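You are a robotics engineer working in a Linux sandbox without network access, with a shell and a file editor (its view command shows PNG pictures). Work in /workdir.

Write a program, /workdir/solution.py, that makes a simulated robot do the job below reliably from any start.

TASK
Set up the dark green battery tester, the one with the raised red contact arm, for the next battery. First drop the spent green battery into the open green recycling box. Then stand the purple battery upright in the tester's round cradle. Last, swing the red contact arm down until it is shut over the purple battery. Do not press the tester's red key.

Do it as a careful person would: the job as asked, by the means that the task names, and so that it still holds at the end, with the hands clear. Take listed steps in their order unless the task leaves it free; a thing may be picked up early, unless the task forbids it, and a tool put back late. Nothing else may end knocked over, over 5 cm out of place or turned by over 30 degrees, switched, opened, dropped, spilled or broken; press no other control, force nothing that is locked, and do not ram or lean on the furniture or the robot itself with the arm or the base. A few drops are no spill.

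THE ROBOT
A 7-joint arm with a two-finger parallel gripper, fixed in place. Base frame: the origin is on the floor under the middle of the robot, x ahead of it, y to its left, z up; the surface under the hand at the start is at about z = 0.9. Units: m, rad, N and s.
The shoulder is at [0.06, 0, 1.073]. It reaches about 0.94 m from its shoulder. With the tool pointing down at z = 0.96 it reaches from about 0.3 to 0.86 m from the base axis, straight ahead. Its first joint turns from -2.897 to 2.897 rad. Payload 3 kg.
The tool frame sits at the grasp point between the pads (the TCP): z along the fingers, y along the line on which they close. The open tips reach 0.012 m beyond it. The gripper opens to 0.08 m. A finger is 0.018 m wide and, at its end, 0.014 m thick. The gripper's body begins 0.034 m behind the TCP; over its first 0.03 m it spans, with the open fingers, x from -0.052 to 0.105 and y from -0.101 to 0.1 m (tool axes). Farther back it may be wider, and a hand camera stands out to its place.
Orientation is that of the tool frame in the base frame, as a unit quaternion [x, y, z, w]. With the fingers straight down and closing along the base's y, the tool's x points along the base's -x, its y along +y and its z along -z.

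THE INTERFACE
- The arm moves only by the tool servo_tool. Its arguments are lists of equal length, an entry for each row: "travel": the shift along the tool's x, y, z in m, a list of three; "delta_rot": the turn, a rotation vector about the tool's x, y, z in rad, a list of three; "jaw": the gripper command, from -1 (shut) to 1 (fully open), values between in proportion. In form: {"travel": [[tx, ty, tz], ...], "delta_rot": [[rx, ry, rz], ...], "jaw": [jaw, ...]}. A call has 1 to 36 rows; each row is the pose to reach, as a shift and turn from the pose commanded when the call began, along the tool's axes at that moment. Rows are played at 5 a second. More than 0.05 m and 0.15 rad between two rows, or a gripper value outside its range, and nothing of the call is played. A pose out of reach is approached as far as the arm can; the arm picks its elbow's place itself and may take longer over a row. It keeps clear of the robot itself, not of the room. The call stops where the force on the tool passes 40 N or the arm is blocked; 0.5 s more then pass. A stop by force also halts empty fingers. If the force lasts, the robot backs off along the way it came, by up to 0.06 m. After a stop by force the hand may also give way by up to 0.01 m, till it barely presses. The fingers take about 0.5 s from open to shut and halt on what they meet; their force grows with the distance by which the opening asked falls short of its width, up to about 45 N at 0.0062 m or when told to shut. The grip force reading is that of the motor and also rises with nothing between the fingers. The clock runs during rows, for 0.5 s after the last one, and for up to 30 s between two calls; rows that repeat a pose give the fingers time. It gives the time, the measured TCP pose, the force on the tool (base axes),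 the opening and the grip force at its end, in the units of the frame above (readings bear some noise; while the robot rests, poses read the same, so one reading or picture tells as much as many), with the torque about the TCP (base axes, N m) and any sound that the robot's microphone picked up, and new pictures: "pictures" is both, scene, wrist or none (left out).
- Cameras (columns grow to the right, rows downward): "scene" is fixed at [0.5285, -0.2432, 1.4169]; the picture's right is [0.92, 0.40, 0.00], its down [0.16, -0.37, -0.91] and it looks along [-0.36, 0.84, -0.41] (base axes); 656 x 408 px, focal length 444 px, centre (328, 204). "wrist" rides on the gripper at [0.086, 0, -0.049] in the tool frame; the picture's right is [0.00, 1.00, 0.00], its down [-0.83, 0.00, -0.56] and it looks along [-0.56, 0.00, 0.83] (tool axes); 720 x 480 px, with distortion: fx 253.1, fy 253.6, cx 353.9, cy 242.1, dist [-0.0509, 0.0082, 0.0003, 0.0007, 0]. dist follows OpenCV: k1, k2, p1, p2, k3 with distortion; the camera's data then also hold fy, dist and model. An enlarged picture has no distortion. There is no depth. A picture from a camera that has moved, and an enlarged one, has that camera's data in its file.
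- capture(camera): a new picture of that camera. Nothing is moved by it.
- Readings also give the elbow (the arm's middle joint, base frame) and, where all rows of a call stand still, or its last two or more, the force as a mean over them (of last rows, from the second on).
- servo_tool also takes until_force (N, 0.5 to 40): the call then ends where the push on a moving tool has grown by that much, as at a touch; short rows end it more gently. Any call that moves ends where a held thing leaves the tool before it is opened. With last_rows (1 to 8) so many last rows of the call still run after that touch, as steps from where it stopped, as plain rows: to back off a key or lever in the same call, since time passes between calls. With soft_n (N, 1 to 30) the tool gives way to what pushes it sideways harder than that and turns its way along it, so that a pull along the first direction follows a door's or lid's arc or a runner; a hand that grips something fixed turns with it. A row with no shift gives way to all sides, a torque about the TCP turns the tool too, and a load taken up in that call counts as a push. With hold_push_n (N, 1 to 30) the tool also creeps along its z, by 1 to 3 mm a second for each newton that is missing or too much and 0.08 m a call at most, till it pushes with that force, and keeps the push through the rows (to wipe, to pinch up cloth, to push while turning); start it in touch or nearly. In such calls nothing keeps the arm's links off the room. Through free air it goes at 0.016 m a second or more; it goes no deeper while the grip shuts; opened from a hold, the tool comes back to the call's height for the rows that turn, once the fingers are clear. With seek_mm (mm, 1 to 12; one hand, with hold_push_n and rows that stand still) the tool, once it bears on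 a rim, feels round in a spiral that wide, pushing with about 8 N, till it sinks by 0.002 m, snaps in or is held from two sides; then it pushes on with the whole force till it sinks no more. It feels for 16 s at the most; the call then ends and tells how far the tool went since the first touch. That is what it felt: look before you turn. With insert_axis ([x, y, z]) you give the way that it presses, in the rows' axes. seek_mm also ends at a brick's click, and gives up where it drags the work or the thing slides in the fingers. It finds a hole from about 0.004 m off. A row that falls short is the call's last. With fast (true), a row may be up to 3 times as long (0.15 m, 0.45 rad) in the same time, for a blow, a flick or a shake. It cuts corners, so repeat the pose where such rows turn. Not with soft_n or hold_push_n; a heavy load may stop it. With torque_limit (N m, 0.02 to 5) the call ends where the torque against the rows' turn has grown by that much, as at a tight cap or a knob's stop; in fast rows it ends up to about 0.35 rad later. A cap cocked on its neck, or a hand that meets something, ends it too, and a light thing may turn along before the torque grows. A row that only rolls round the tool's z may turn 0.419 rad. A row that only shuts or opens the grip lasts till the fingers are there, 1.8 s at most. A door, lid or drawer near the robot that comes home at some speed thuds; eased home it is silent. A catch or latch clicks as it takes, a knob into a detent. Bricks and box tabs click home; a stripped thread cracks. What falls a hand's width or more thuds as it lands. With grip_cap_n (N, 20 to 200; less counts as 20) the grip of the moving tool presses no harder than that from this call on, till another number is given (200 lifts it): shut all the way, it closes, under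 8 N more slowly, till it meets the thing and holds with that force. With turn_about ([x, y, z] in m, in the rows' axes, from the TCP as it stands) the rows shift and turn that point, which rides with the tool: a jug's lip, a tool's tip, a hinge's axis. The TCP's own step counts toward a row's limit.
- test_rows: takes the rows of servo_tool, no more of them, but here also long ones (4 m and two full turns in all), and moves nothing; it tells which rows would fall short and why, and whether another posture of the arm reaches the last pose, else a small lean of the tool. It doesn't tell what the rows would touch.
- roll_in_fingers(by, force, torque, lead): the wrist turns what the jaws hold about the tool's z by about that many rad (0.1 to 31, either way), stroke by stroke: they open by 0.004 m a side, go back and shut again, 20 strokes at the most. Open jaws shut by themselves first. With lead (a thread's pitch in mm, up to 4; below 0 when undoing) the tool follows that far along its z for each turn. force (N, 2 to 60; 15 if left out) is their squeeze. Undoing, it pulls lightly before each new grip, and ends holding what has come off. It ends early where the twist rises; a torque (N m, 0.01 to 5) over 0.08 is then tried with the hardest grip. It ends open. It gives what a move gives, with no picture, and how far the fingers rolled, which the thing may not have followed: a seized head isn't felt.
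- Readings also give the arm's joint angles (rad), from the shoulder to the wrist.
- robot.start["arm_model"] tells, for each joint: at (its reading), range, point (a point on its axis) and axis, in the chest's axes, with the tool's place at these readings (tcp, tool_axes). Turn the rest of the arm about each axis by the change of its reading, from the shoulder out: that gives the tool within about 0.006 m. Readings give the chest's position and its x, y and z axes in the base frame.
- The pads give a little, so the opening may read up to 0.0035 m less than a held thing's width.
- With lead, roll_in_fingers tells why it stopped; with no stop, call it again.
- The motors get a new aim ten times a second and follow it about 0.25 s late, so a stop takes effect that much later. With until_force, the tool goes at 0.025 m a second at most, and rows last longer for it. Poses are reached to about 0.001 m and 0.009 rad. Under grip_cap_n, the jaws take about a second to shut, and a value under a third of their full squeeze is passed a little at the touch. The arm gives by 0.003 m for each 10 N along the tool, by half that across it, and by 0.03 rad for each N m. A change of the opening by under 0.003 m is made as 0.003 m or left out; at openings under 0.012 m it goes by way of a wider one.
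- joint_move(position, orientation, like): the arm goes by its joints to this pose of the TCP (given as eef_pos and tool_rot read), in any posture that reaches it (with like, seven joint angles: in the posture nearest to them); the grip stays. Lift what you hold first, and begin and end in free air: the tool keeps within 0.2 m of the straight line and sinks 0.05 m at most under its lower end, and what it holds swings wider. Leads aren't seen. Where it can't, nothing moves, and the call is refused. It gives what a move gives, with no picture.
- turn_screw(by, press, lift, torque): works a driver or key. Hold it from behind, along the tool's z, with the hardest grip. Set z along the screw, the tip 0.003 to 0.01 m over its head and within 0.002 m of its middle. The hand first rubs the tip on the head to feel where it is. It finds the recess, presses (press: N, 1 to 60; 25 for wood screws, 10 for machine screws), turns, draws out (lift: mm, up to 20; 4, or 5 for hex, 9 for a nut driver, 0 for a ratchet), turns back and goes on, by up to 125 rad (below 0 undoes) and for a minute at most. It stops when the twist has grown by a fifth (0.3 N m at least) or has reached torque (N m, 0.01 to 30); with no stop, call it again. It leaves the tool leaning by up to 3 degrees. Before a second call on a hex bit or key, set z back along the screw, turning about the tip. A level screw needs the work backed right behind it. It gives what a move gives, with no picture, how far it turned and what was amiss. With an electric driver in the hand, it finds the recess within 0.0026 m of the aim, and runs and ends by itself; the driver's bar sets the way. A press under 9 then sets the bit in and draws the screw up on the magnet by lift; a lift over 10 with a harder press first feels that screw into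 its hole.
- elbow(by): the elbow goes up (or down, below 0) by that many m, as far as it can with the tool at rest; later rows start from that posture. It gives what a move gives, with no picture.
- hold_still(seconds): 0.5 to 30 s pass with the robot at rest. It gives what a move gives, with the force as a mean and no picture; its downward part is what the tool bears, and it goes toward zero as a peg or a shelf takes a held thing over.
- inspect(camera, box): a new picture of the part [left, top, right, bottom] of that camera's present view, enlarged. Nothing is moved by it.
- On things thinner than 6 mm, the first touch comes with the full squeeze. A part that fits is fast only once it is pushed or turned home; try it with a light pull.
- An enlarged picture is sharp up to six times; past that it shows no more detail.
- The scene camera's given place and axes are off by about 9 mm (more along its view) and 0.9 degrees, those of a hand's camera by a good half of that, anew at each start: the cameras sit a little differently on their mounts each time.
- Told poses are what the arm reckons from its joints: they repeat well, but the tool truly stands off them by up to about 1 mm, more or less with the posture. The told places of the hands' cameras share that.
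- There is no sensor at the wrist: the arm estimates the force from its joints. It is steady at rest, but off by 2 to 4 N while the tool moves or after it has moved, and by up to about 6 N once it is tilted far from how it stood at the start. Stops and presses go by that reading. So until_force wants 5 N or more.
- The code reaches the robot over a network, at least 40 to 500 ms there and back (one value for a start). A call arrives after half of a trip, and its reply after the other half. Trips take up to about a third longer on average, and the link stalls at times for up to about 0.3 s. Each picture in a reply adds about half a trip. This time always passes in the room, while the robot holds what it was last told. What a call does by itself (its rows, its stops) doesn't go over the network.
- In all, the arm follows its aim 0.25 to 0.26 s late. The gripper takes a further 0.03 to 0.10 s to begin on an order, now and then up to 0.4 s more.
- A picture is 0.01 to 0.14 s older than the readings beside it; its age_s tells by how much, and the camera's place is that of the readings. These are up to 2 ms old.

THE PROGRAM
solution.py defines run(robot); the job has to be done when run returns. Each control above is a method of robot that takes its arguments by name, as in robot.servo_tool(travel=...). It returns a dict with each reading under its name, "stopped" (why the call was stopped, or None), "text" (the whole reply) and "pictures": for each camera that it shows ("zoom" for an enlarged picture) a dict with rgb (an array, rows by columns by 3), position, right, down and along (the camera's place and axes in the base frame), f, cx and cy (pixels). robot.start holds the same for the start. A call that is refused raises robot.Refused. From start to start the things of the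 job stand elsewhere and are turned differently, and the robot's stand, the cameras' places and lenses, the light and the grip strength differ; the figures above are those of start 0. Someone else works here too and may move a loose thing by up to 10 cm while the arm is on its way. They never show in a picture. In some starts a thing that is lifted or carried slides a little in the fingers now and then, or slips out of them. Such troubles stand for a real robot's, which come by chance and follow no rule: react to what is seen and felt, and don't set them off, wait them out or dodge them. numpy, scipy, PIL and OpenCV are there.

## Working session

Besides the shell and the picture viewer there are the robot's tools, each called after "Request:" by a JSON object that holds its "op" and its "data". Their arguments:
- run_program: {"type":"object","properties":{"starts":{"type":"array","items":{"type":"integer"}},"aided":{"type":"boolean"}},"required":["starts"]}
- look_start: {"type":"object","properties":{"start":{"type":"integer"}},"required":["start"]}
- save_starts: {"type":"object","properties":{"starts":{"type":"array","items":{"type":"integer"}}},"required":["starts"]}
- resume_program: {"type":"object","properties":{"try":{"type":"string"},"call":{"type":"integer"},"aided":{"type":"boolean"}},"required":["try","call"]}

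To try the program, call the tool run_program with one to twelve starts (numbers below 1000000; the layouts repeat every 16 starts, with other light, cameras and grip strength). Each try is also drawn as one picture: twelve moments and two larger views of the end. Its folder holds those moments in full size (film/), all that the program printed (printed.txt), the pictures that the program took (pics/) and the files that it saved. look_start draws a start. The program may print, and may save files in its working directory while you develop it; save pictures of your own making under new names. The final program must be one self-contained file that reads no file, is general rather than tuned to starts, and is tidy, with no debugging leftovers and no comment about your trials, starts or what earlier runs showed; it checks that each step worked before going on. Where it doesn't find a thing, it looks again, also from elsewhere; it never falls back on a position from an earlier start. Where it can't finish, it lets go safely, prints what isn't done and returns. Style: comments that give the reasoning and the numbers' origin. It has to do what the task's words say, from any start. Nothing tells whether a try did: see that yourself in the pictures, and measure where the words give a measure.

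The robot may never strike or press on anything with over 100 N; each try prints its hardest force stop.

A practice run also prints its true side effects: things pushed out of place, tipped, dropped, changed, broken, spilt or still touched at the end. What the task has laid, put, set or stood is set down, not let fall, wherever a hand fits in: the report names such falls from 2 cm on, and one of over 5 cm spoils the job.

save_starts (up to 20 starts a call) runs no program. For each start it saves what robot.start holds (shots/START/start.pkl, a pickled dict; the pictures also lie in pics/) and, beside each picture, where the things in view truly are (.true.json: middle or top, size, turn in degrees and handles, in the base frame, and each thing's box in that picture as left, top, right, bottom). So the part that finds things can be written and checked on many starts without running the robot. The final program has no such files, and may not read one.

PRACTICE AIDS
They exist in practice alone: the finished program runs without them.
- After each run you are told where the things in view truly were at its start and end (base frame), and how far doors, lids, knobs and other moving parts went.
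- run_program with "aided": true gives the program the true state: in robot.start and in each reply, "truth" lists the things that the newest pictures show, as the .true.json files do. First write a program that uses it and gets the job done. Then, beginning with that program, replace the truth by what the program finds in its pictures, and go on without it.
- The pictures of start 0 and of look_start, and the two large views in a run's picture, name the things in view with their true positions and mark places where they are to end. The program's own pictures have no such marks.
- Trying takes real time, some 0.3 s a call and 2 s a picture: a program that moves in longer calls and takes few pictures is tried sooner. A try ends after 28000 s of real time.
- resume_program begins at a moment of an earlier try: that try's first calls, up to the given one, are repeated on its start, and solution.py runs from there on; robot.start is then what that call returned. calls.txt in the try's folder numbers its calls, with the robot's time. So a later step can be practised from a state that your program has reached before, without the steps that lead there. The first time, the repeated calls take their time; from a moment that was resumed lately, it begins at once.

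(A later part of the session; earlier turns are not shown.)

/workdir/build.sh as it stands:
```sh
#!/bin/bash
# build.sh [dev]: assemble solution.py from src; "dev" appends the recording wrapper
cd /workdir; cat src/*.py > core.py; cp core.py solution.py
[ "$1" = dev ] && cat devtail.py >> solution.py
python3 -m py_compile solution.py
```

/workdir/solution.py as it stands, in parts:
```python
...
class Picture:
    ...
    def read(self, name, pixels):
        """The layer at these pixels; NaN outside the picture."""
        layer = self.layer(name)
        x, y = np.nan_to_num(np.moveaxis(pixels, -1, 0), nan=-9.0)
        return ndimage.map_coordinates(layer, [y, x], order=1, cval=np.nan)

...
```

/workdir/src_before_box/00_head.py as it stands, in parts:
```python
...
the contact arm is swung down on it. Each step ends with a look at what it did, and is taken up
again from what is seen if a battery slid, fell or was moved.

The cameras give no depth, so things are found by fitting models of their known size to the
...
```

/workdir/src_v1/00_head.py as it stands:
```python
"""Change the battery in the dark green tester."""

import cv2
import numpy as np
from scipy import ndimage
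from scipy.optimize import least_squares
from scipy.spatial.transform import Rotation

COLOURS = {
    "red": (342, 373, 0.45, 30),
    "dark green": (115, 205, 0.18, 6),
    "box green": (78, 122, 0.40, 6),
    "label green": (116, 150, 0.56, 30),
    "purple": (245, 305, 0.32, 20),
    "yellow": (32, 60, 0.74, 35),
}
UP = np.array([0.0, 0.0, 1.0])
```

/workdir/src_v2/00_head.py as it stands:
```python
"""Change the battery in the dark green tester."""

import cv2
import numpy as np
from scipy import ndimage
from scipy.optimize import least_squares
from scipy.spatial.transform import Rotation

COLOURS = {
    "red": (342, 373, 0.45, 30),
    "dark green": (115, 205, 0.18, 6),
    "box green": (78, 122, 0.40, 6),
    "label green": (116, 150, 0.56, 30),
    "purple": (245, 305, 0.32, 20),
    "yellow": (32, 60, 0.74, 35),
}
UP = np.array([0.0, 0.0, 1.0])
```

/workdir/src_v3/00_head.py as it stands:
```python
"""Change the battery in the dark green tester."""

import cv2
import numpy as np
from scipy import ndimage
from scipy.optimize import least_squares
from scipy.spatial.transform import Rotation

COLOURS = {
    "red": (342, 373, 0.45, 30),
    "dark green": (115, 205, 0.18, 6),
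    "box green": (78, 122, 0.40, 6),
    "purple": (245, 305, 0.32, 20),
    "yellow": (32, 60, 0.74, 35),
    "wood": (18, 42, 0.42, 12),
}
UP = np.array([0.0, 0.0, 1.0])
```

```bash
cd /workdir && cat src/30_things.py; sed -n 268,286p src/60_job.py
```

```text
# ---------------------------------------------------------------- finding the other things

# Both batteries are D cells. Their labels' bands, measured in close pictures, are given as
# colour, from and to, along the axis from the cell's middle towards its plus pole.
RADIUS, LENGTH = 0.0165, 0.060
LABEL_RADIUS = 0.0168
LABEL_TOP, LABEL_FOOT = 0.0252, -0.0280
LABELS = {"purple": [("purple", -0.011, LABEL_TOP), ("yellow", LABEL_FOOT, -0.011)],
          "green": [("label green", -0.003, LABEL_TOP), ("label green", LABEL_FOOT, -0.020)]}
# Half sizes of the recycling box and of the paddle at the arm's end, measured likewise.
BOX_HALF = np.array([0.065, 0.055, 0.065])
RIM = COUNTER + 2 * BOX_HALF[2]
PADDLE_HALF = np.array([0.010, 0.012, 0.005])
PADDLE_RADIUS = 0.080                          # from the hinge to the paddle's middle
HEADINGS = np.radians(np.arange(-180, 180, 15))


def outline_score(view, colour, points, inwards, margins, counts):
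    """The share of an outline that has the colour just inside it and not just outside."""
    hits = 0.0
    for margin in margins:
        inside = np.nan_to_num(view.shows(colour, points + margin * inwards), nan=0.3)
        outside = np.nan_to_num(view.shows(colour, points - margin * inwards), nan=0.0)
        hits = hits + inside * (1 - outside) / len(margins)
    return np.sum(hits * counts, -1) / np.sum(counts, -1)


def block_score(view, colour, middles, axes, half, margins):
    """outline_score for the silhouettes of blocks (axes: one matrix of columns for each)."""
    eyes = np.einsum("nij,ni->nj", axes, view.place - middles)
    points, inwards, counts = [], [], []
    for along in range(3):
        a, b = (along + 1) % 3, (along + 2) % 3
        for sign_a, sign_b, part in grid([-1, 1], [-1, 1], np.linspace(-0.8, 0.8, 7)):
            corner = np.roll([0.0, sign_a, sign_b], along)
            points.append(np.roll([part, sign_a, sign_b], along) * half)
            inwards.append(-unit(corner))
            # An edge is on the silhouette where just one of its two faces is seen.
            counts.append((sign_a * eyes[:, a] > half[a]) != (sign_b * eyes[:, b] > half[b]))
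    points, inwards = (np.einsum("nij,mj->nmi", axes, np.array(x)) for x in (points, inwards))
    return outline_score(view, colour, middles[:, None] + points, inwards, margins, np.array(counts).T + 1e-9)


def box_score(view, poses):
    """How well the box's silhouette fits at each pose; the wide margins draw a rough guess in."""
    middles = np.column_stack([poses[:, :2], np.full(len(poses), COUNTER + BOX_HALF[2])])
    axes = np.array([spin(heading) for heading in poses[:, 2]])
    return block_score(view, "box green", middles, axes, BOX_HALF, (0.004, 0.009, 0.018))


def spot_box(view):
    """The recycling box's pose (u, v, heading) and its score."""
    best = (None, 0.0)
    for blob in view.picture.blobs("box green", 400)[:3]:
        # Seen from above, the patch's middle lies somewhat over the box's own.
        middle = view.on_level(blob.mean(0), COUNTER + 1.3 * BOX_HALF[2])[0, :2]
        if not np.linalg.norm(middle - view.place[:2]) < 1.5:
            continue
        shifts = np.arange(-0.075, 0.076, 0.015)
        poses = grid(middle[0] + shifts, middle[1] + shifts, np.radians(np.arange(0, 180, 15)))
        for k in np.argsort(-box_score(view, poses))[:3]:
            found = climb(lambda p: box_score(view, p), poses[k], [0.005, 0.005, 0.09], 3)
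            best = max(best, found, key=lambda f: f[1])
    return best


def in_box(points, box, margin=0.0):
    """Which points lie over the box's floor, at least a margin from its walls."""
    return np.all(np.abs((points[..., :2] - box[:2]) @ spin(box[2])[:2, :2]) < BOX_HALF[:2] - margin, -1)


def box_spots(box, spacing):
    """Rows and columns of points across the box, at the height of a battery in it."""
    along, across = (np.arange(0.008 - half, half - 0.008, spacing) for half in BOX_HALF[:2])
    return placed(grid(along, across, [COUNTER + 0.04]), box)[0].reshape(len(along), len(across), 3)


def through_opening(eye, box, points):
    """Which points in the box an eye sees through its opening."""
    return in_box(points + (eye - points) * (RIM - points[..., 2:]) / (eye[2] - points[..., 2:]), box, 0.008)


def box_contents(view, box):
    """The area (m2) of the largest patch seen inside the box that is not of the box's own green."""
    spots = box_spots(box, 0.002)
    pixels = view.project(spots)
    grey, redness = (view.picture.read(name, pixels) for name in ("grey", "redness"))
    # The pale fingers fill the picture from 80 rows under its centre on.
    seen = through_opening(view.place, box, spots) & np.isfinite(grey) & (pixels[..., 1] < view.centre[1] + 80)
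    if not seen.any():
        return 0.0
    # The cap shows grey unless it mirrors a wall; the label has about half the walls' redness.
    patches, _ = ndimage.label(seen & ((grey > 0.5) | (redness < 0.7 * np.median(redness[seen]))))
    return np.bincount(patches.ravel())[1:].max(initial=0) * 0.002 ** 2


def arm_angle(view):
    """The contact arm's angle, from where its paddle shows, and the score of that fit."""
    angles = np.radians(np.arange(-5, 112, 0.5))
    middles = np.array([arm_point(angle, PADDLE_RADIUS) for angle in angles])
    axes = Rotation.from_rotvec(np.outer(angles, [0, 1, 0])).as_matrix()
    scores = block_score(view, "red", middles, axes, PADDLE_HALF, (0.001, 0.002, 0.004))
    return angles[np.argmax(scores)], scores.max()


class Battery:
    """A battery's middle and its axis, which points to the plus pole."""

    def __init__(self, middle, axis=UP):
        self.middle, self.axis = np.array(middle, float), unit(np.array(axis, float))

    @property
    def heading(self):
        return np.arctan2(self.axis[1], self.axis[0])

    def near(self, other, distance):
        return np.linalg.norm(self.middle - other.middle) < distance and abs(self.axis @ other.axis) > 0.98


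SEATED = Battery([0, 0, DECK + LENGTH / 2])


def side_heights(eye, rays, middles, axes):
    """How far along each battery's axis (rows) each ray (columns) meets its side; NaN for a miss."""
    offsets = eye - middles
    heights = np.sum(offsets * axes, 1, keepdims=True)
    radial, slopes = offsets - heights * axes, axes @ rays.T
    a, b, c = 1 - slopes ** 2, radial @ rays.T, np.sum(radial ** 2, 1, keepdims=True) - LABEL_RADIUS ** 2
    with np.errstate(invalid="ignore", divide="ignore"):
        reach = (-b - np.sqrt(b * b - a * c)) / a
        return np.where(reach > 0, heights + reach * slopes, np.nan)


def label_judge(view, kind, middle, radius=0.042, spacing=0.002, hidden=0.0):
    """A function that tells how well batteries near a point would match the picture there, 0 to 1.

    It is the overlap of the label's bands with their colours. So much of the foot is hidden.
    """
    sight = unit(middle - view.place)
    across = unit(np.cross(sight, view.axes[:, 1]))
    spots = grid(*[np.arange(-radius, radius, spacing)] * 2)
    points = middle + spots[np.linalg.norm(spots, axis=1) < radius] @ [across, np.cross(sight, across)]
    rays = unit(points - view.place)
    shown = {colour: np.nan_to_num(view.shows(colour, points)) for colour, _, _ in LABELS[kind]}
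    # Print, glare or a finger may cover the label, so only the bare counter counts in full against it.
    weights = 0.3 + 0.7 * np.nan_to_num(view.shows("wood", points))
    # All of the label's main colour round here has to be accounted for.
    main = LABELS[kind][0][0]

    def judge(middles, axes):
        heights = side_heights(view.place, rays, middles, axes)
        hits, faults = 0.0, shown[main].sum()
        for colour, low, high in LABELS[kind]:
            band = (heights > max(low, hidden - LENGTH / 2)) & (heights < high)
            hits = hits + band @ shown[colour]
            faults = faults + band @ ((1 - shown[colour]) * weights - shown[colour] * (colour == main))
        return hits / (hits + faults + 1)

    return judge


def seated_score(view, kind):
    """How well a battery shows in the cradle.

    It counts for nothing unless it fits clearly worse higher up, as if standing on the cradle's rim.
    """
    middles = SEATED.middle + np.outer([0, 0.007, CRADLE_DEPTH], UP)
    scores = label_judge(view, kind, SEATED.middle, hidden=CRADLE_DEPTH)(middles, np.tile(UP, (3, 1)))
    return float(scores[0]) if scores[0] > scores[1:].max() + 0.03 else 0.0


def resting(poses, level, pole):
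    """Middles and axes of batteries on a level.

    They stand at (u, v) with the plus pole up (pole 1) or down (-1), or lie at (u, v, heading) (0).
    """
    ones = np.ones(len(poses))
    if pole:
        return np.column_stack([poses[:, :2], ones * (level + LENGTH / 2)]), np.outer(ones, pole * UP)
    return (np.column_stack([poses[:, :2], ones * (level + RADIUS)]),
            np.column_stack([np.cos(poses[:, 2]), np.sin(poses[:, 2]), 0 * ones]))


def over_deck(point):
    """Whether a point lies over the tester's case."""
    return -0.06 < point[0] < 0.06 and -0.12 < point[1] < 0.04


def spot_battery(view, kind, in_sight):
    """The best fitting battery of a colour, standing or lying on counter or tester, and its score.

    in_sight(eye, point) rules out patches on other things, which would have to be behind or in them.
    """
    best = (None, 0.0)
    for blob in view.picture.blobs(LABELS[kind][0][0], 25):
        # Cut off by the picture's edge, a standing battery passes for a lying one.
        if blob.min() < 1 or blob[:, 0].max() > view.picture.rgb.shape[1] - 2:
            continue
        for level, pole in grid([COUNTER, DECK], [1, 0, -1]):
            lying = int(pole == 0)
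            # The seed is the middle of what shows of the label; a patch of it is 1 to 6 cm across.
            seed = view.on_level(blob.mean(0), level + (0.024 if lying else 0.038))[0]
            size = np.sqrt(len(blob)) * np.linalg.norm(seed - view.place) / view.focal[0]
            if not (0.010 < size < 0.06 and in_sight(view.place, seed)):
                continue
            shifts = np.arange(-0.025, 0.026, 0.005)
            poses = grid(seed[0] + shifts, seed[1] + shifts, *[HEADINGS] * lying)
            middles, axes = resting(poses, level, pole)
            k = np.argmax(label_judge(view, kind, seed, 0.055, 0.004)(middles, axes))
            judge = label_judge(view, kind, middles[k])
            pose, fit = climb(lambda p: judge(*resting(p, level, pole)), poses[k], [0.002, 0.002] + [0.12] * lying, 3)
            battery = Battery(*(x[0] for x in resting(pose[None], level, pole)))
            if fit > best[1] and over_deck(pose) == (level == DECK) and in_sight(view.place, battery.middle):
                best = battery, fit
    return best


def band_outline(eye, battery, inner, end):
    """The outline of a label's band: two straight sides and the arc at its end.

    Returns points, tangents and inward directions.
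    """
    axis = battery.axis
    offset = eye - battery.middle
    offset = offset - (offset @ axis) * axis
    front, side = unit(offset), unit(np.cross(axis, offset))
    graze = np.arccos(min(LABEL_RADIUS / (np.linalg.norm(offset) + 1e-9), 1.0))
    heights = np.arange(inner, 0.93 * end, 0.002 * np.sign(end))
    ones, across = np.ones(len(heights)), np.linspace(-0.75, 0.75, 14)
    turn = np.concatenate([-ones, ones, across])[:, None] * graze
    height = np.concatenate([heights, heights, end + 0 * across])[:, None]
    outward = np.cos(turn) * front + np.sin(turn) * side
    return (battery.middle + height * axis + LABEL_RADIUS * outward,
            np.where(height == end, np.cross(axis, outward), axis),
            np.where(height == end, -np.sign(end) * axis, -outward))


def refine_purple(view, battery, shift, slide, tilt):
    """Fit the purple battery's label to the picture's edges; returns it with its score.

    shift (across its axis), slide (along it) and tilt say how far it may be from the guess.
    """
    first = unit(np.cross(battery.axis, view.place - battery.middle))
    axes = np.column_stack([first, np.cross(battery.axis, first), battery.axis])

    def posed(x):
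        return Battery(battery.middle + axes @ x[:3], axes @ [x[3], x[4], 1.0])

    def outlines(x):
        return [band_outline(view.place, posed(x), *band) for band in ((-0.007, LABEL_TOP), (-0.018, LABEL_FOOT))]

    def residuals(x):
        return np.concatenate([misses(view, outline[0][found], pixels, normals)
                               for outline, (found, pixels, normals) in zip(outlines(x), edges)])

    fit = np.zeros(5)
    for reach in (0.005, 0.003, 0.0015):
        edges = [find_edges(view, channel, *outline, reach)
                 for channel, outline in zip(("purple edge", "yellow edge"), outlines(fit))]
        fit = solve(residuals, np.zeros(5), [shift, shift, slide, tilt, tilt])
    result = posed(fit)
    return result, float(label_judge(view, "purple", result.middle)(result.middle[None], result.axis[None])[0])
        for pose in [backed(raised(self.hand.pose, 0.04), 0.06), *LOOKOUTS, HOME]:
            if battery is None and self.travel(pose):
                battery = self.sight(kind)
        return battery or self.sight(kind, View(self.hand.picture("scene"), self.hand.frame))

    def holding(self):
        diagonal = np.hypot(LENGTH, 2 * RADIUS)
        return self.held is not None and self.hand.grips(2 * RADIUS, diagonal if crosswise(self.held) else None)

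    def plan_grasp(self, kind, battery):
        """The best grasp pose and its opening, or None for both."""
        for poses, penalties, opening in grasps(kind, battery):
            # After a miss the order is shuffled a little, so that the same try isn't made again.
            penalties += np.random.default_rng(self.missed).uniform(0, 0.008 * self.missed, len(poses))
            pose = self.best_pose(poses, penalties, opening, lambda pose: backed(pose, STANDOFF), ignored=kind)
            if pose is not None:
                return pose, opening
        return None, None
```

```bash
cd /workdir && python3 - <<'EOF'
p='src/00_head.py'; s=open(p).read()
s=s.replace('''again from what is seen if a battery slid, fell or was moved.
''','''again from what is seen if a battery slid, fell or was moved. Should one fall where the box keeps
the hand from it, the box is slid aside, and slid back at the end.
''')
open(p,'w').write(s)
EOF
./build.sh && wc -l solution.py && awk 'length>120{print FILENAME": "FNR}' solution.py; grep -n -i "trial\|start [0-9]\|run [0-9]\|truth\|open(\|pickle\|debug\|earlier" solution.py; python3 -m pyflakes solution.py 2>&1 | head; python3 - <<'EOF'
import ast,re
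s=open('/workdir/solution.py').read(); t=ast.parse(s)
names=set()
for n in ast.walk(t):
    if isinstance(n,(ast.FunctionDef,ast.ClassDef)): names.add(n.name)
for n in t.body:
    if isinstance(n,ast.Assign):
        for x in ast.walk(n.targets[0]):
            if isinstance(x,ast.Name): names.add(x.id)
print([n for n in names if len(re.findall(r'\b'+n+r'\b',s))<2])
EOF
grep -n "print(" solution.py
```

```text
1577 solution.py
931:        # Where even the best is tight, bend the first few by trial and error.
python3.13: No module named pyflakes
[]
1564:            print(f"Stopped: {reason}.")
1577:    print(f"Not done: {'; '.join(undone)}." if undone else "Done.")
```

Request:
{"op": "run_program", "data": {"starts": [5008,5009,5010,5011,5012,5013,5014,5015,5016,5017,5018,5019], "aided": false}}

```text
start 5008: the program ran to its end; ended at 174 s after 137 calls; force stops 0; side effects: none; picture: runs/061_start5008/film.png
truly, at the start (base frame, m): battery middle [0.267, 0.536, 0.965], turned -135.0 degrees; battery recycling box middle [0.361, 0.636, 0.965], turned -47.0 degrees; battery middle [0.307, 0.218, 0.93], turned 119.0 degrees; battery cradle top [0.267, 0.536, 0.935], turned -45.0 degrees; battery tester contact arm middle [0.307, 0.576, 1.052], turned to 105.0 degrees (shut 0.0, open 105.0); soap press lever middle [0.042, 0.65, 1.217], turned to -0.0 degrees (shut 0.0, open 55.0); soap press ram middle [0.069, 0.677, 1.051], slid to 0.0 (shut 0.0, open 0.037); soap bar middle [-0.013, 0.477, 0.913], turned -45.0 degrees; soap press punch middle [0.069, 0.677, 1.001], slid to -0.0 (shut 0.0, open 0.01); battery test key middle [0.304, 0.46, 0.942], slid to -0.0 (shut 0.0, open 0.003); soap bar middle [-0.091, 0.555, 0.913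], turned -45.0 degrees; light bulb middle [0.38, 0.281, 0.956], turned -135.0 degrees
truly, at the end (base frame, m): battery recycling box middle [0.359, 0.634, 0.965], turned -46.0 degrees; battery middle [0.268, 0.537, 0.965], turned 8.0 degrees; battery cradle top [0.267, 0.536, 0.935], turned -45.0 degrees; battery tester contact arm middle [0.262, 0.531, 1.005], turned to 1.4 degrees (shut 0.0, open 105.0); battery test key middle [0.304, 0.46, 0.942], slid to -0.0 (shut 0.0, open 0.003); light bulb middle [0.38, 0.281, 0.956], turned -135.0 degrees; soap press lever middle [0.042, 0.65, 1.217], turned to -0.0 degrees (shut 0.0, open 55.0); light bulb middle [0.437, 0.225, 0.956], turned -135.0 degrees; soap press ram middle [0.069, 0.677, 1.051], slid to 0.0 (shut 0.0, open 0.037); soap bar middle [-0.013, 0.477, 0.913], turned -45.0 degrees; soap press punch middle [0.069, 0.677, 1.001], slid to -0.0 (shut 0.0, open 0.01); light bulb middle [0.494, 0.168, 0.956], turned -135.0 degrees; bulb test key middle [0.55, 0.274, 0.957], slid to -0.0 (shut 0.0, open 0.003)
truly, parts that move: battery tester contact arm turns from 0 (shut) to 105 (open) degrees: 105 at the start, 1.3 to 105 on the way, 1.4 at the end; soap press lever turns from 0 (shut) to 55 (open) degrees: -0 at the start, -0 to -0 on the way, -0 at the end; soap press ram slides from 0 (shut) to 37 (open) mm: 0 at the start, 0 to 0 on the way, 0 at the end; soap press punch slides from 0 (shut) to 10 (open) mm: -0 at the start, -0 to -0 on the way, -0 at the end; battery test key slides from 0 (shut) to 3 (open) mm: -0 at the start, -0 to -0 on the way, -0 at the end; bulb test key slides from 0 (shut) to 3 (open) mm: -0 at the start, -0 to -0 on the way, -0 at the end
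Done.

start 5009: the program ran to its end; ended at 131 s after 82 calls; force stops 0; side effects: none; picture: runs/061_start5009/film.png
truly, at the start (base frame, m): battery middle [0.267, 0.536, 0.965], turned -135.0 degrees; battery recycling box middle [0.486, 0.536, 0.965], turned -45.0 degrees; battery middle [0.228, 0.312, 0.93], turned -177.0 degrees; battery cradle top [0.267, 0.536, 0.935], turned -45.0 degrees; battery tester contact arm middle [0.307, 0.576, 1.052], turned to 105.0 degrees (shut 0.0, open 105.0); soap press lever middle [0.042, 0.65, 1.217], turned to -0.0 degrees (shut 0.0, open 55.0); soap press ram middle [0.069, 0.677, 1.051], slid to 0.0 (shut 0.0, open 0.037); soap press punch middle [0.069, 0.677, 1.001], slid to -0.0 (shut 0.0, open 0.01); soap bar middle [0.045, 0.419, 0.913], turned -45.0 degrees; soap bar middle [-0.033, 0.497, 0.913], turned -45.0 degrees; duster middle [0.207, 0.867, 1.309], its own corners [[0.125, 0.938, 1.238], [0.271, 0.789, 1.242], [0.284, 0.801, 1.24], [0.139, 0.95, 1.242]], 13% lying open
truly, at the end (base frame, m): battery recycling box middle [0.486, 0.535, 0.965], turned -45.0 degrees; battery middle [0.267, 0.537, 0.965], turned -101.0 degrees; battery cradle top [0.267, 0.536, 0.935], turned -45.0 degrees; battery tester contact arm middle [0.262, 0.531, 1.005], turned to 1.4 degrees (shut 0.0, open 105.0); battery test key middle [0.304, 0.46, 0.942], slid to -0.0 (shut 0.0, open 0.003); light bulb middle [0.38, 0.281, 0.956], turned -135.0 degrees; soap press lever middle [0.042, 0.65, 1.217], turned to -0.0 degrees (shut 0.0, open 55.0); soap bar middle [0.045, 0.419, 0.913], turned -45.0 degrees; light bulb middle [0.437, 0.225, 0.956], turned -135.0 degrees; soap press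 ram middle [0.069, 0.677, 1.051], slid to 0.0 (shut 0.0, open 0.037); soap press punch middle [0.069, 0.677, 1.001], slid to -0.0 (shut 0.0, open 0.01); soap bar middle [-0.033, 0.497, 0.913], turned -45.0 degrees; light bulb middle [0.494, 0.168, 0.956], turned -135.0 degrees; bulb test key middle [0.55, 0.274, 0.957], slid to -0.0 (shut 0.0, open 0.003)
truly, parts that move: battery tester contact arm turns from 0 (shut) to 105 (open) degrees: 105 at the start, 1.2 to 105 on the way, 1.4 at the end; soap press lever turns from 0 (shut) to 55 (open) degrees: -0 at the start, -0 to -0 on the way, -0 at the end; soap press ram slides from 0 (shut) to 37 (open) mm: 0 at the start, 0 to 0 on the way, 0 at the end; soap press punch slides from 0 (shut) to 10 (open) mm: -0 at the start, -0 to -0 on the way, -0 at the end; battery test key slides from 0 (shut) to 3 (open) mm: -0 at the start, -0 to -0 on the way, -0 at the end; bulb test key slides from 0 (shut) to 3 (open) mm: -0 at the start, -0 to -0 on the way, -0 at the end
Done.

start 5010: the program ran to its end; ended at 117 s after 85 calls; force stops 0; side effects: none; picture: runs/061_start5010/film.png
truly, at the start (base frame, m): battery middle [0.267, 0.536, 0.965], turned -135.0 degrees; battery recycling box middle [0.46, 0.563, 0.965], turned -45.0 degrees; battery middle [0.264, 0.198, 0.93], turned -60.0 degrees; battery cradle top [0.267, 0.536, 0.935], turned -45.0 degrees; battery tester contact arm middle [0.307, 0.576, 1.052], turned to 105.0 degrees (shut 0.0, open 105.0); soap press lever middle [0.042, 0.65, 1.217], turned to -0.0 degrees (shut 0.0, open 55.0); soap press ram middle [0.069, 0.677, 1.051], slid to 0.0 (shut 0.0, open 0.037); soap bar middle [-0.06, 0.524, 0.913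], turned -45.0 degrees; soap bar middle [0.018, 0.446, 0.913], turned -45.0 degrees; soap press punch middle [0.069, 0.677, 1.001], slid to -0.0 (shut 0.0, open 0.01); engraver start key middle [-0.157, 0.819, 0.977], slid to -0.0 (shut 0.0, open 0.003)
truly, at the end (base frame, m): battery recycling box middle [0.458, 0.561, 0.965], turned -45.0 degrees; battery middle [0.268, 0.537, 0.965], turned 107.0 degrees; battery cradle top [0.267, 0.536, 0.935], turned -45.0 degrees; battery tester contact arm middle [0.262, 0.531, 1.005], turned to 1.4 degrees (shut 0.0, open 105.0); battery test key middle [0.304, 0.46, 0.942], slid to -0.0 (shut 0.0, open 0.003); light bulb middle [0.38, 0.281, 0.956], turned -135.0 degrees; soap press lever middle [0.042, 0.65, 1.217], turned to -0.0 degrees (shut 0.0, open 55.0); light bulb middle [0.437, 0.225, 0.956], turned -135.0 degrees; soap bar middle [0.018, 0.446, 0.913], turned -45.0 degrees; soap press ram middle [0.069, 0.677, 1.051], slid to 0.0 (shut 0.0, open 0.037); soap press punch middle [0.069, 0.677, 1.001], slid to -0.0 (shut 0.0, open 0.01); light bulb middle [0.494, 0.168, 0.956], turned -135.0 degrees; bulb test key middle [0.55, 0.274, 0.957], slid to -0.0 (shut 0.0, open 0.003); soap bar middle [-0.06, 0.524, 0.913], turned -45.0 degrees
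truly, parts that move: battery tester contact arm turns from 0 (shut) to 105 (open) degrees: 105 at the start, 1.3 to 105 on the way, 1.4 at the end; soap press lever turns from 0 (shut) to 55 (open) degrees: -0 at the start, -0 to -0 on the way, -0 at the end; soap press ram slides from 0 (shut) to 37 (open) mm: 0 at the start, 0 to 0 on the way, 0 at the end; soap press punch slides from 0 (shut) to 10 (open) mm: -0 at the start, -0 to -0 on the way, -0 at the end; engraver start key slides from 0 (shut) to 3 (open) mm: -0 at the start, -0 to -0 on the way, -0 at the end; battery test key slides from 0 (shut) to 3 (open) mm: -0 at the start, -0 to -0 on the way, -0 at the end; bulb test key slides from 0 (shut) to 3 (open) mm: -0 at the start, -0 to -0 on the way, -0 at the end
Done.

start 5011: the program ran to its end; ended at 203 s after 147 calls; force stops 0; side effects: none; picture: runs/061_start5011/film.png
truly, at the start (base frame, m): battery middle [0.303, 0.571, 0.965], turned -135.0 degrees; battery recycling box middle [0.494, 0.599, 0.965], turned -45.0 degrees; battery middle [0.11, 0.332, 0.93], turned -135.0 degrees; battery cradle top [0.303, 0.571, 0.935], turned -45.0 degrees; battery tester contact arm middle [0.342, 0.611, 1.052], turned to 105.0 degrees (shut 0.0, open 105.0); soap press lever middle [0.078, 0.686, 1.217], turned to -0.0 degrees (shut 0.0, open 55.0); battery test key middle [0.339, 0.495, 0.942], slid to -0.0 (shut 0.0, open 0.003); light bulb middle [0.416, 0.317, 0.956], turned -135.0 degrees; soap press ram middle [0.105, 0.713, 1.051], slid to 0.0 (shut 0.0, open 0.037)
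truly, at the end (base frame, m): battery recycling box middle [0.493, 0.598, 0.965], turned -45.0 degrees; battery middle [0.303, 0.573, 0.965], turned -84.0 degrees; battery cradle top [0.303, 0.571, 0.935], turned -45.0 degrees; battery tester contact arm middle [0.298, 0.566, 1.005], turned to 1.4 degrees (shut 0.0, open 105.0); battery test key middle [0.339, 0.495, 0.942], slid to -0.0 (shut 0.0, open 0.003); light bulb middle [0.416, 0.317, 0.956], turned -135.0 degrees; soap press lever middle [0.078, 0.686, 1.217], turned to -0.0 degrees (shut 0.0, open 55.0); light bulb middle [0.472, 0.26, 0.956], turned -135.0 degrees; soap bar middle [0.052, 0.482, 0.913], turned -45.0 degrees; soap press ram middle [0.105, 0.713, 1.051], slid to 0.0 (shut 0.0, open 0.037); soap press punch middle [0.105, 0.713, 1.001], slid to -0.0 (shut 0.0, open 0.01); light bulb middle [0.529, 0.204, 0.956], turned -135.0 degrees; bulb test key middle [0.585, 0.31, 0.957], slid to -0.0 (shut 0.0, open 0.003); soap bar middle [-0.025, 0.56, 0.913], turned -45.0 degrees
truly, parts that move: battery tester contact arm turns from 0 (shut) to 105 (open) degrees: 105 at the start, 1.4 to 105 on the way, 1.4 at the end; soap press lever turns from 0 (shut) to 55 (open) degrees: -0 at the start, -0 to -0 on the way, -0 at the end; battery test key slides from 0 (shut) to 3 (open) mm: -0 at the start, -0 to -0 on the way, -0 at the end; soap press ram slides from 0 (shut) to 37 (open) mm: 0 at the start, 0 to 0 on the way, 0 at the end; soap press punch slides from 0 (shut) to 10 (open) mm: -0 at the start, -0 to -0 on the way, -0 at the end; bulb test key slides from 0 (shut) to 3 (open) mm: -0 at the start, -0 to -0 on the way, -0 at the end
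Done.

start 5012: the program ran to its end; ended at 156 s after 126 calls; force stops 0; side effects: none; picture: runs/061_start5012/film.png
truly, at the start (base frame, m): battery middle [0.267, 0.536, 0.965], turned -135.0 degrees; battery recycling box middle [0.492, 0.53, 0.965], turned -45.0 degrees; battery middle [0.303, 0.129, 0.93], turned -66.0 degrees; battery cradle top [0.267, 0.536, 0.935], turned -45.0 degrees; battery tester contact arm middle [0.307, 0.576, 1.052], turned to 105.0 degrees (shut 0.0, open 105.0); light bulb middle [0.38, 0.281, 0.956], turned -135.0 degrees; light bulb middle [0.437, 0.225, 0.956], turned -135.0 degrees; battery test key middle [0.304, 0.46, 0.942], slid to -0.0 (shut 0.0, open 0.003); light bulb middle [0.494, 0.168, 0.956], turned -135.0 degrees; bulb test key middle [0.55, 0.274, 0.957], slid to -0.0 (shut 0.0, open 0.003)
truly, at the end (base frame, m): battery recycling box middle [0.491, 0.529, 0.965], turned -45.0 degrees; battery middle [0.268, 0.536, 0.965], turned -1.0 degrees; battery cradle top [0.267, 0.536, 0.935], turned -45.0 degrees; battery tester contact arm middle [0.262, 0.531, 1.005], turned to 1.4 degrees (shut 0.0, open 105.0); battery test key middle [0.304, 0.46, 0.942], slid to -0.0 (shut 0.0, open 0.003); light bulb middle [0.38, 0.281, 0.956], turned -135.0 degrees; soap press lever middle [0.042, 0.65, 1.217], turned to -0.0 degrees (shut 0.0, open 55.0); soap bar middle [0.05, 0.414, 0.913], turned -45.0 degrees; light bulb middle [0.437, 0.225, 0.956], turned -135.0 degrees; soap press ram middle [0.069, 0.677, 1.051], slid to 0.0 (shut 0.0, open 0.037); soap press punch middle [0.069, 0.677, 1.001], slid to -0.0 (shut 0.0, open 0.01); soap bar middle [-0.028, 0.491, 0.913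], turned -45.0 degrees; light bulb middle [0.494, 0.168, 0.956], turned -135.0 degrees; bulb test key middle [0.55, 0.274, 0.957], slid to -0.0 (shut 0.0, open 0.003)
truly, parts that move: battery tester contact arm turns from 0 (shut) to 105 (open) degrees: 105 at the start, 1.3 to 105 on the way, 1.4 at the end; battery test key slides from 0 (shut) to 3 (open) mm: -0 at the start, -0 to -0 on the way, -0 at the end; bulb test key slides from 0 (shut) to 3 (open) mm: -0 at the start, -0 to -0 on the way, -0 at the end; soap press lever turns from 0 (shut) to 55 (open) degrees: -0 at the start, -0 to -0 on the way, -0 at the end; soap press ram slides from 0 (shut) to 37 (open) mm: 0 at the start, 0 to 0 on the way, 0 at the end; soap press punch slides from 0 (shut) to 10 (open) mm: -0 at the start, -0 to -0 on the way, -0 at the end
Done.

start 5013: the program ran to its end; ended at 217 s after 134 calls; force stops 0; side effects: none; picture: runs/061_start5013/film.png
truly, at the start (base frame, m): battery middle [0.618, 0.14, 0.965], turned 180.0 degrees; battery recycling box middle [0.764, 0.029, 0.965], turned 70.0 degrees; battery middle [0.373, -0.18, 0.93], turned 34.0 degrees; battery cradle top [0.618, 0.14, 0.935], turned -90.0 degrees; battery tester contact arm middle [0.674, 0.14, 1.052], turned to 105.0 degrees (shut 0.0, open 105.0); light bulb middle [0.518, -0.12, 0.956], turned 180.0 degrees; light bulb middle [0.518, -0.2, 0.956], turned 180.0 degrees; light bulb middle [0.518, -0.28, 0.956], turned 180.0 degrees; battery test key middle [0.59, 0.06, 0.942], slid to -0.0 (shut 0.0, open 0.003); bulb test key middle [0.633, -0.245, 0.957], slid to -0.0 (shut 0.0, open 0.003)
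truly, at the end (base frame, m): battery recycling box middle [0.762, 0.029, 0.965], turned 69.0 degrees; battery middle [0.619, 0.139, 0.965], turned -78.0 degrees; battery cradle top [0.618, 0.14, 0.935], turned -90.0 degrees; battery tester contact arm middle [0.611, 0.14, 1.005], turned to 1.4 degrees (shut 0.0, open 105.0); battery test key middle [0.59, 0.06, 0.942], slid to -0.0 (shut 0.0, open 0.003); light bulb middle [0.518, -0.12, 0.956], turned 180.0 degrees; soap press lever middle [0.54, 0.38, 1.217], turned to -0.0 degrees (shut 0.0, open 55.0); light bulb middle [0.518, -0.2, 0.956], turned 180.0 degrees; soap press ram middle [0.578, 0.38, 1.051], slid to 0.0 (shut 0.0, open 0.037); soap bar middle [0.378, 0.272, 0.913], turned -90.0 degrees; soap press punch middle [0.578, 0.38, 1.001], slid to -0.0 (shut 0.0, open 0.01); light bulb middle [0.518, -0.28, 0.956], turned 180.0 degrees; bulb test key middle [0.633, -0.245, 0.957], slid to -0.0 (shut 0.0, open 0.003)
truly, parts that move: battery tester contact arm turns from 0 (shut) to 105 (open) degrees: 105 at the start, 1.3 to 105 on the way, 1.4 at the end; battery test key slides from 0 (shut) to 3 (open) mm: -0 at the start, -0 to -0 on the way, -0 at the end; bulb test key slides from 0 (shut) to 3 (open) mm: -0 at the start, -0 to -0 on the way, -0 at the end; soap press lever turns from 0 (shut) to 55 (open) degrees: -0 at the start, -0 to -0 on the way, -0 at the end; soap press ram slides from 0 (shut) to 37 (open) mm: 0 at the start, 0 to 0 on the way, 0 at the end; soap press punch slides from 0 (shut) to 10 (open) mm: -0 at the start, -0 to -0 on the way, -0 at the end
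Done.

start 5014: the program ran to its end; ended at 110 s after 92 calls; force stops 0; side effects: none; picture: runs/061_start5014/film.png
truly, at the start (base frame, m): battery middle [0.267, 0.536, 0.965], turned -135.0 degrees; battery recycling box middle [0.44, 0.57, 0.965], turned -129.0 degrees; battery middle [0.311, 0.303, 0.93], turned -145.0 degrees; battery cradle top [0.267, 0.536, 0.935], turned -45.0 degrees; battery tester contact arm middle [0.307, 0.576, 1.052], turned to 105.0 degrees (shut 0.0, open 105.0); soap press lever middle [0.042, 0.65, 1.217], turned to -0.0 degrees (shut 0.0, open 55.0); soap press ram middle [0.069, 0.677, 1.051], slid to 0.0 (shut 0.0, open 0.037); battery test key middle [0.304, 0.46, 0.942], slid to -0.0 (shut 0.0, open 0.003); soap press punch middle [0.069, 0.677, 1.001], slid to -0.0 (shut 0.0, open 0.01); light bulb middle [0.38, 0.281, 0.956], turned -135.0 degrees; soap bar middle [-0.012, 0.476, 0.913], turned -45.0 degrees; duster middle [0.207, 0.867, 1.309], its own corners [[0.125, 0.938, 1.238], [0.271, 0.789, 1.242], [0.284, 0.801, 1.24], [0.139, 0.95, 1.242]], 13% lying open
truly, at the end (base frame, m): battery recycling box middle [0.439, 0.57, 0.965], turned -130.0 degrees; battery middle [0.267, 0.536, 0.965], turned -101.0 degrees; battery cradle top [0.267, 0.536, 0.935], turned -45.0 degrees; battery tester contact arm middle [0.262, 0.531, 1.005], turned to 1.4 degrees (shut 0.0, open 105.0); battery test key middle [0.304, 0.46, 0.942], slid to -0.0 (shut 0.0, open 0.003); light bulb middle [0.38, 0.281, 0.956], turned -135.0 degrees; soap press lever middle [0.042, 0.65, 1.217], turned to -0.0 degrees (shut 0.0, open 55.0); light bulb middle [0.437, 0.225, 0.956], turned -135.0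 degrees; soap press ram middle [0.069, 0.677, 1.051], slid to 0.0 (shut 0.0, open 0.037); soap bar middle [-0.012, 0.476, 0.913], turned -45.0 degrees; soap press punch middle [0.069, 0.677, 1.001], slid to -0.0 (shut 0.0, open 0.01); light bulb middle [0.494, 0.168, 0.956], turned -135.0 degrees; bulb test key middle [0.55, 0.274, 0.957], slid to -0.0 (shut 0.0, open 0.003)
truly, parts that move: battery tester contact arm turns from 0 (shut) to 105 (open) degrees: 105 at the start, 1.2 to 105 on the way, 1.4 at the end; soap press lever turns from 0 (shut) to 55 (open) degrees: -0 at the start, -0 to -0 on the way, -0 at the end; soap press ram slides from 0 (shut) to 37 (open) mm: 0 at the start, 0 to 0 on the way, 0 at the end; battery test key slides from 0 (shut) to 3 (open) mm: -0 at the start, -0 to -0 on the way, -0 at the end; soap press punch slides from 0 (shut) to 10 (open) mm: -0 at the start, -0 to -0 on the way, -0 at the end; bulb test key slides from 0 (shut) to 3 (open) mm: -0 at the start, -0 to -0 on the way, -0 at the end
Done.

start 5015: the program ran to its end; ended at 102 s after 84 calls; force stops 0; side effects: none; picture: runs/061_start5015/film.png
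truly, at the start (base frame, m): battery middle [0.267, 0.536, 0.965], turned -135.0 degrees; battery recycling box middle [0.486, 0.517, 0.965], turned 105.0 degrees; battery middle [0.217, 0.286, 0.93], turned 131.0 degrees; battery cradle top [0.267, 0.536, 0.935], turned -45.0 degrees; battery tester contact arm middle [0.307, 0.576, 1.052], turned to 105.0 degrees (shut 0.0, open 105.0); light bulb middle [0.437, 0.225, 0.956], turned -135.0 degrees; light bulb middle [0.38, 0.281, 0.956], turned -135.0 degrees; light bulb middle [0.494, 0.168, 0.956], turned -135.0 degrees; bulb test key middle [0.55, 0.274, 0.957], slid to -0.0 (shut 0.0, open 0.003); paint tin middle [0.593, 0.069, 0.956], turned -45.0 degrees; battery test key middle [0.304, 0.46, 0.942], slid to -0.0 (shut 0.0, open 0.003); paint tin middle [0.508, -0.016, 0.956], turned -45.0 degrees
truly, at the end (base frame, m): battery recycling box middle [0.484, 0.515, 0.965], turned 105.0 degrees; battery middle [0.267, 0.536, 0.965], turned -140.0 degrees; battery cradle top [0.267, 0.536, 0.935], turned -45.0 degrees; battery tester contact arm middle [0.262, 0.531, 1.005], turned to 1.4 degrees (shut 0.0, open 105.0); battery test key middle [0.304, 0.46, 0.942], slid to -0.0 (shut 0.0, open 0.003); light bulb middle [0.38, 0.281, 0.956], turned -135.0 degrees; soap press lever middle [0.042, 0.65, 1.217], turned to -0.0 degrees (shut 0.0, open 55.0); light bulb middle [0.437, 0.225, 0.956], turned -135.0 degrees; soap press ram middle [0.069, 0.677, 1.051], slid to 0.0 (shut 0.0, open 0.037); soap bar middle [0.011, 0.453, 0.913], turned -45.0 degrees; soap press punch middle [0.069, 0.677, 1.001], slid to -0.0 (shut 0.0, open 0.01); light bulb middle [0.494, 0.168, 0.956], turned -135.0 degrees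; bulb test key middle [0.55, 0.274, 0.957], slid to -0.0 (shut 0.0, open 0.003); soap bar middle [-0.067, 0.531, 0.913], turned -45.0 degrees
truly, parts that move: battery tester contact arm turns from 0 (shut) to 105 (open) degrees: 105 at the start, 1.3 to 105 on the way, 1.4 at the end; bulb test key slides from 0 (shut) to 3 (open) mm: -0 at the start, -0 to -0 on the way, -0 at the end; battery test key slides from 0 (shut) to 3 (open) mm: -0 at the start, -0 to -0 on the way, -0 at the end; soap press lever turns from 0 (shut) to 55 (open) degrees: -0 at the start, -0 to -0 on the way, -0 at the end; soap press ram slides from 0 (shut) to 37 (open) mm: 0 at the start, 0 to 0 on the way, 0 at the end; soap press punch slides from 0 (shut) to 10 (open) mm: -0 at the start, -0 to -0 on the way, -0 at the end
Done.

start 5016: the program ran to its end; ended at 103 s after 82 calls; force stops 0; side effects: none; picture: runs/061_start5016/film.png
truly, at the start (base frame, m): battery middle [0.267, 0.536, 0.965], turned -135.0 degrees; battery recycling box middle [0.355, 0.658, 0.965], turned 142.0 degrees; battery middle [0.271, 0.278, 0.93], turned -39.0 degrees; battery cradle top [0.267, 0.536, 0.935], turned -45.0 degrees; battery tester contact arm middle [0.307, 0.576, 1.052], turned to 105.0 degrees (shut 0.0, open 105.0); soap press lever middle [0.042, 0.65, 1.217], turned to -0.0 degrees (shut 0.0, open 55.0); soap press ram middle [0.069, 0.677, 1.051], slid to 0.0 (shut 0.0, open 0.037); duster middle [0.207, 0.867, 1.309], its own corners [[0.125, 0.938, 1.238], [0.271, 0.789, 1.242], [0.284, 0.801, 1.24], [0.139, 0.95, 1.242]], 13% lying open; soap press punch middle [0.069, 0.677, 1.001], slid to -0.0 (shut 0.0, open 0.01); battery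 test key middle [0.304, 0.46, 0.942], slid to -0.0 (shut 0.0, open 0.003)
truly, at the end (base frame, m): battery middle [0.255, 0.527, 0.985], turned -136.0 degrees; battery recycling box middle [0.355, 0.658, 0.965], turned 142.0 degrees; battery middle [0.271, 0.278, 0.93], turned -39.0 degrees; battery cradle top [0.267, 0.536, 0.935], turned -45.0 degrees; battery tester contact arm middle [0.307, 0.576, 1.052], turned to 105.0 degrees (shut 0.0, open 105.0); battery test key middle [0.304, 0.46, 0.942], slid to -0.0 (shut 0.0, open 0.003); light bulb middle [0.38, 0.281, 0.956], turned -135.0 degrees; soap press lever middle [0.042, 0.65, 1.217], turned to -0.0 degrees (shut 0.0, open 55.0); light bulb middle [0.437, 0.225, 0.956], turned -135.0 degrees; soap press ram middle [0.069, 0.677, 1.051], slid to 0.0 (shut 0.0, open 0.037); soap press punch middle [0.069, 0.677, 1.001], slid to -0.0 (shut 0.0, open 0.01); light bulb middle [0.494, 0.168, 0.956], turned -135.0 degrees; bulb test key middle [0.55, 0.274, 0.957], slid to -0.0 (shut 0.0, open 0.003); soap bar middle [-0.062, 0.525, 0.913], turned -45.0 degrees
truly, parts that move: battery tester contact arm turns from 0 (shut) to 105 (open) degrees: 105 at the start, 105 to 105 on the way, 105 at the end; soap press lever turns from 0 (shut) to 55 (open) degrees: -0 at the start, -0 to -0 on the way, -0 at the end; soap press ram slides from 0 (shut) to 37 (open) mm: 0 at the start, 0 to 0 on the way, 0 at the end; soap press punch slides from 0 (shut) to 10 (open) mm: -0 at the start, -0 to -0 on the way, -0 at the end; battery test key slides from 0 (shut) to 3 (open) mm: -0 at the start, -0 to -0 on the way, -0 at the end; bulb test key slides from 0 (shut) to 3 (open) mm: -0 at the start, -0 to -0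 on the way, -0 at the end
Stopped: the green battery can't be taken from where it is.
Not done: drop the green battery into the box; stand the purple battery in the cradle; shut the contact arm.

start 5017: the program ran to its end; ended at 144 s after 95 calls; force stops 0; side effects: none; picture: runs/061_start5017/film.png
truly, at the start (base frame, m): battery middle [0.303, 0.501, 0.965], turned -135.0 degrees; battery recycling box middle [0.501, 0.511, 0.965], turned -146.0 degrees; battery middle [0.361, 0.026, 0.93], turned -26.0 degrees; battery cradle top [0.303, 0.501, 0.935], turned -45.0 degrees; battery tester contact arm middle [0.342, 0.54, 1.052], turned to 105.0 degrees (shut 0.0, open 105.0); soap press lever middle [0.078, 0.615, 1.217], turned to -0.0 degrees (shut 0.0, open 55.0); battery test key middle [0.339, 0.424, 0.942], slid to -0.0 (shut 0.0, open 0.003); soap press ram middle [0.105, 0.642, 1.051], slid to 0.0 (shut 0.0, open 0.037); light bulb middle [0.416, 0.246, 0.956], turned -135.0 degrees; soap bar middle [0.093, 0.371, 0.913], turned -45.0 degrees; soap press punch middle [0.105, 0.642, 1.001], slid to -0.0 (shut 0.0, open 0.01); soap bar middle [0.015, 0.449, 0.913], turned -45.0 degrees; light bulb middle [0.472, 0.19, 0.956], turned -135.0 degrees; duster middle [0.242, 0.831, 1.309], its own corners [[0.16, 0.903, 1.238], [0.306, 0.753, 1.242], [0.319, 0.766, 1.24], [0.175, 0.915, 1.242]], 13% lying open
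truly, at the end (base frame, m): battery recycling box middle [0.498, 0.509, 0.965], turned -146.0 degrees; battery middle [0.303, 0.502, 0.965], turned -160.0 degrees; battery cradle top [0.303, 0.501, 0.935], turned -45.0 degrees; battery tester contact arm middle [0.298, 0.496, 1.005], turned to 1.4 degrees (shut 0.0, open 105.0); battery test key middle [0.339, 0.424, 0.942], slid to -0.0 (shut 0.0, open 0.003); light bulb middle [0.416, 0.246, 0.956], turned -135.0 degrees; soap press lever middle [0.078, 0.615, 1.217], turned to -0.0 degrees (shut 0.0, open 55.0); soap bar middle [0.093, 0.371, 0.913], turned -45.0 degrees; light bulb middle [0.472, 0.19, 0.956], turned -135.0 degrees; soap press ram middle [0.105, 0.642, 1.051], slid to 0.0 (shut 0.0, open 0.037); soap press punch middle [0.105, 0.642, 1.001], slid to -0.0 (shut 0.0, open 0.01); soap bar middle [0.015, 0.449, 0.913], turned -45.0 degrees; light bulb middle [0.529, 0.133, 0.956], turned -135.0 degrees; bulb test key middle [0.585, 0.239, 0.957], slid to -0.0 (shut 0.0, open 0.003)
truly, parts that move: battery tester contact arm turns from 0 (shut) to 105 (open) degrees: 105 at the start, 1.3 to 105 on the way, 1.4 at the end; soap press lever turns from 0 (shut) to 55 (open) degrees: -0 at the start, -0 to -0 on the way, -0 at the end; battery test key slides from 0 (shut) to 3 (open) mm: -0 at the start, -0 to -0 on the way, -0 at the end; soap press ram slides from 0 (shut) to 37 (open) mm: 0 at the start, 0 to 0 on the way, 0 at the end; soap press punch slides from 0 (shut) to 10 (open) mm: -0 at the start, -0 to -0 on the way, -0 at the end; bulb test key slides from 0 (shut) to 3 (open) mm: -0 at the start, -0 to -0 on the way, -0 at the end
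Done.

start 5018: the program ran to its end; ended at 129 s after 104 calls; force stops 0; side effects: none; picture: runs/061_start5018/film.png
truly, at the start (base frame, m): battery middle [0.16, 0.618, 0.965], turned -90.0 degrees; battery recycling box middle [0.157, 0.77, 0.965], turned -2.0 degrees; battery middle [0.418, 0.326, 0.93], turned 58.0 degrees; battery cradle top [0.16, 0.618, 0.935], turned 0.0 degrees; battery tester contact arm middle [0.16, 0.674, 1.052], turned to 105.0 degrees (shut 0.0, open 105.0); light bulb middle [0.42, 0.518, 0.956], turned -90.0 degrees; light bulb middle [0.5, 0.518, 0.956], turned -90.0 degrees; battery test key middle [0.24, 0.59, 0.942], slid to -0.0 (shut 0.0, open 0.003); soap press lever middle [-0.08, 0.54, 1.217], turned to -0.0 degrees (shut 0.0, open 55.0); light bulb middle [0.58, 0.518, 0.956], turned -90.0 degrees
truly, at the end (base frame, m): battery recycling box middle [0.157, 0.77, 0.965], turned -2.0 degrees; battery middle [0.16, 0.619, 0.965], turned 58.0 degrees; battery cradle top [0.16, 0.618, 0.935], turned 0.0 degrees; battery tester contact arm middle [0.16, 0.611, 1.005], turned to 1.4 degrees (shut 0.0, open 105.0); battery test key middle [0.24, 0.59, 0.942], slid to -0.0 (shut 0.0, open 0.003); light bulb middle [0.42, 0.518, 0.956], turned -90.0 degrees; soap press lever middle [-0.08, 0.54, 1.217], turned to -0.0 degrees (shut 0.0, open 55.0); soap bar middle [0.077, 0.378, 0.913], turned 0.0 degrees; light bulb middle [0.5, 0.518, 0.956], turned -90.0 degrees; soap press ram middle [-0.08, 0.578, 1.051], slid to 0.0 (shut 0.0, open 0.037); soap press punch middle [-0.08, 0.578, 1.001], slid to -0.0 (shut 0.0, open 0.01); soap bar middle [-0.033, 0.378, 0.913], turned 0.0 degrees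; light bulb middle [0.58, 0.518, 0.956], turned -90.0 degrees; bulb test key middle [0.545, 0.633, 0.957], slid to -0.0 (shut 0.0, open 0.003)
truly, parts that move: battery tester contact arm turns from 0 (shut) to 105 (open) degrees: 105 at the start, 1.3 to 105 on the way, 1.4 at the end; battery test key slides from 0 (shut) to 3 (open) mm: -0 at the start, -0 to -0 on the way, -0 at the end; soap press lever turns from 0 (shut) to 55 (open) degrees: -0 at the start, -0 to -0 on the way, -0 at the end; soap press ram slides from 0 (shut) to 37 (open) mm: 0 at the start, 0 to 0 on the way, 0 at the end; soap press punch slides from 0 (shut) to 10 (open) mm: -0 at the start, -0 to -0 on the way, -0 at the end; bulb test key slides from 0 (shut) to 3 (open) mm: -0 at the start, -0 to -0 on the way, -0 at the end
Done.

start 5019: the program ran to its end; ended at 94 s after 78 calls; force stops 0; side effects: none; picture: runs/061_start5019/film.png
truly, at the start (base frame, m): battery middle [0.303, 0.501, 0.965], turned -135.0 degrees; battery recycling box middle [0.488, 0.536, 0.965], turned -37.0 degrees; battery middle [0.286, 0.317, 0.93], turned 131.0 degrees; battery cradle top [0.303, 0.501, 0.935], turned -45.0 degrees; battery tester contact arm middle [0.342, 0.54, 1.052], turned to 105.0 degrees (shut 0.0, open 105.0); soap press lever middle [0.078, 0.615, 1.217], turned to -0.0 degrees (shut 0.0, open 55.0); soap press ram middle [0.105, 0.642, 1.051], slid to 0.0 (shut 0.0, open 0.037); soap press punch middle [0.105, 0.642, 1.001], slid to -0.0 (shut 0.0, open 0.01); soap bar middle [-0.023, 0.487, 0.913], turned -45.0 degrees; soap bar middle [0.054, 0.409, 0.913], turned -45.0 degrees; engraver start key middle [-0.122, 0.783, 0.977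], slid to -0.0 (shut 0.0, open 0.003); engraver quill middle [-0.086, 0.833, 1.014], slid to -0.0 (shut 0.0, open 0.006); engraver head middle [-0.043, 0.876, 1.067], slid to 0.1 (shut -0.05, open 0.105); engraver bit middle [-0.086, 0.833, 0.994], turned to 0.0 degrees (shut 0.0, open 360.0)
truly, at the end (base frame, m): battery recycling box middle [0.486, 0.536, 0.965], turned -37.0 degrees; battery middle [0.303, 0.501, 0.965], turned -169.0 degrees; battery cradle top [0.303, 0.501, 0.935], turned -45.0 degrees; battery tester contact arm middle [0.298, 0.496, 1.005], turned to 1.4 degrees (shut 0.0, open 105.0); battery test key middle [0.339, 0.424, 0.942], slid to -0.0 (shut 0.0, open 0.003); light bulb middle [0.416, 0.246, 0.956], turned -135.0 degrees; soap press lever middle [0.078, 0.615, 1.217], turned to -0.0 degrees (shut 0.0, open 55.0); light bulb middle [0.472, 0.19, 0.956], turned -135.0 degrees; soap bar middle [0.054, 0.409, 0.913], turned -45.0 degrees; soap press ram middle [0.105, 0.642, 1.051], slid to 0.0 (shut 0.0, open 0.037); soap press punch middle [0.105, 0.642, 1.001], slid to -0.0 (shut 0.0, open 0.01); light bulb middle [0.529, 0.133, 0.956], turned -135.0 degrees; bulb test key middle [0.585, 0.239, 0.957], slid to -0.0 (shut 0.0, open 0.003); soap bar middle [-0.023, 0.487, 0.913], turned -45.0 degrees
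truly, parts that move: battery tester contact arm turns from 0 (shut) to 105 (open) degrees: 105 at the start, 1.2 to 105 on the way, 1.4 at the end; soap press lever turns from 0 (shut) to 55 (open) degrees: -0 at the start, -0 to -0 on the way, -0 at the end; soap press ram slides from 0 (shut) to 37 (open) mm: 0 at the start, 0 to 0 on the way, 0 at the end; soap press punch slides from 0 (shut) to 10 (open) mm: -0 at the start, -0 to -0 on the way, -0 at the end; engraver start key slides from 0 (shut) to 3 (open) mm: -0 at the start, -0 to -0 on the way, -0 at the end; engraver quill slides from 0 (shut) to 6 (open) mm: -0 at the start, -0 to -0 on the way, -0 at the end; engraver head slides from -50 (shut) to 105 (open) mm: 100 at the start, 100 to 100 on the way, 100 at the end; engraver bit turns from 0 (shut) to 360 (open) degrees: 0 at the start, 0 to 0 on the way, 0 at the end
Done.
```

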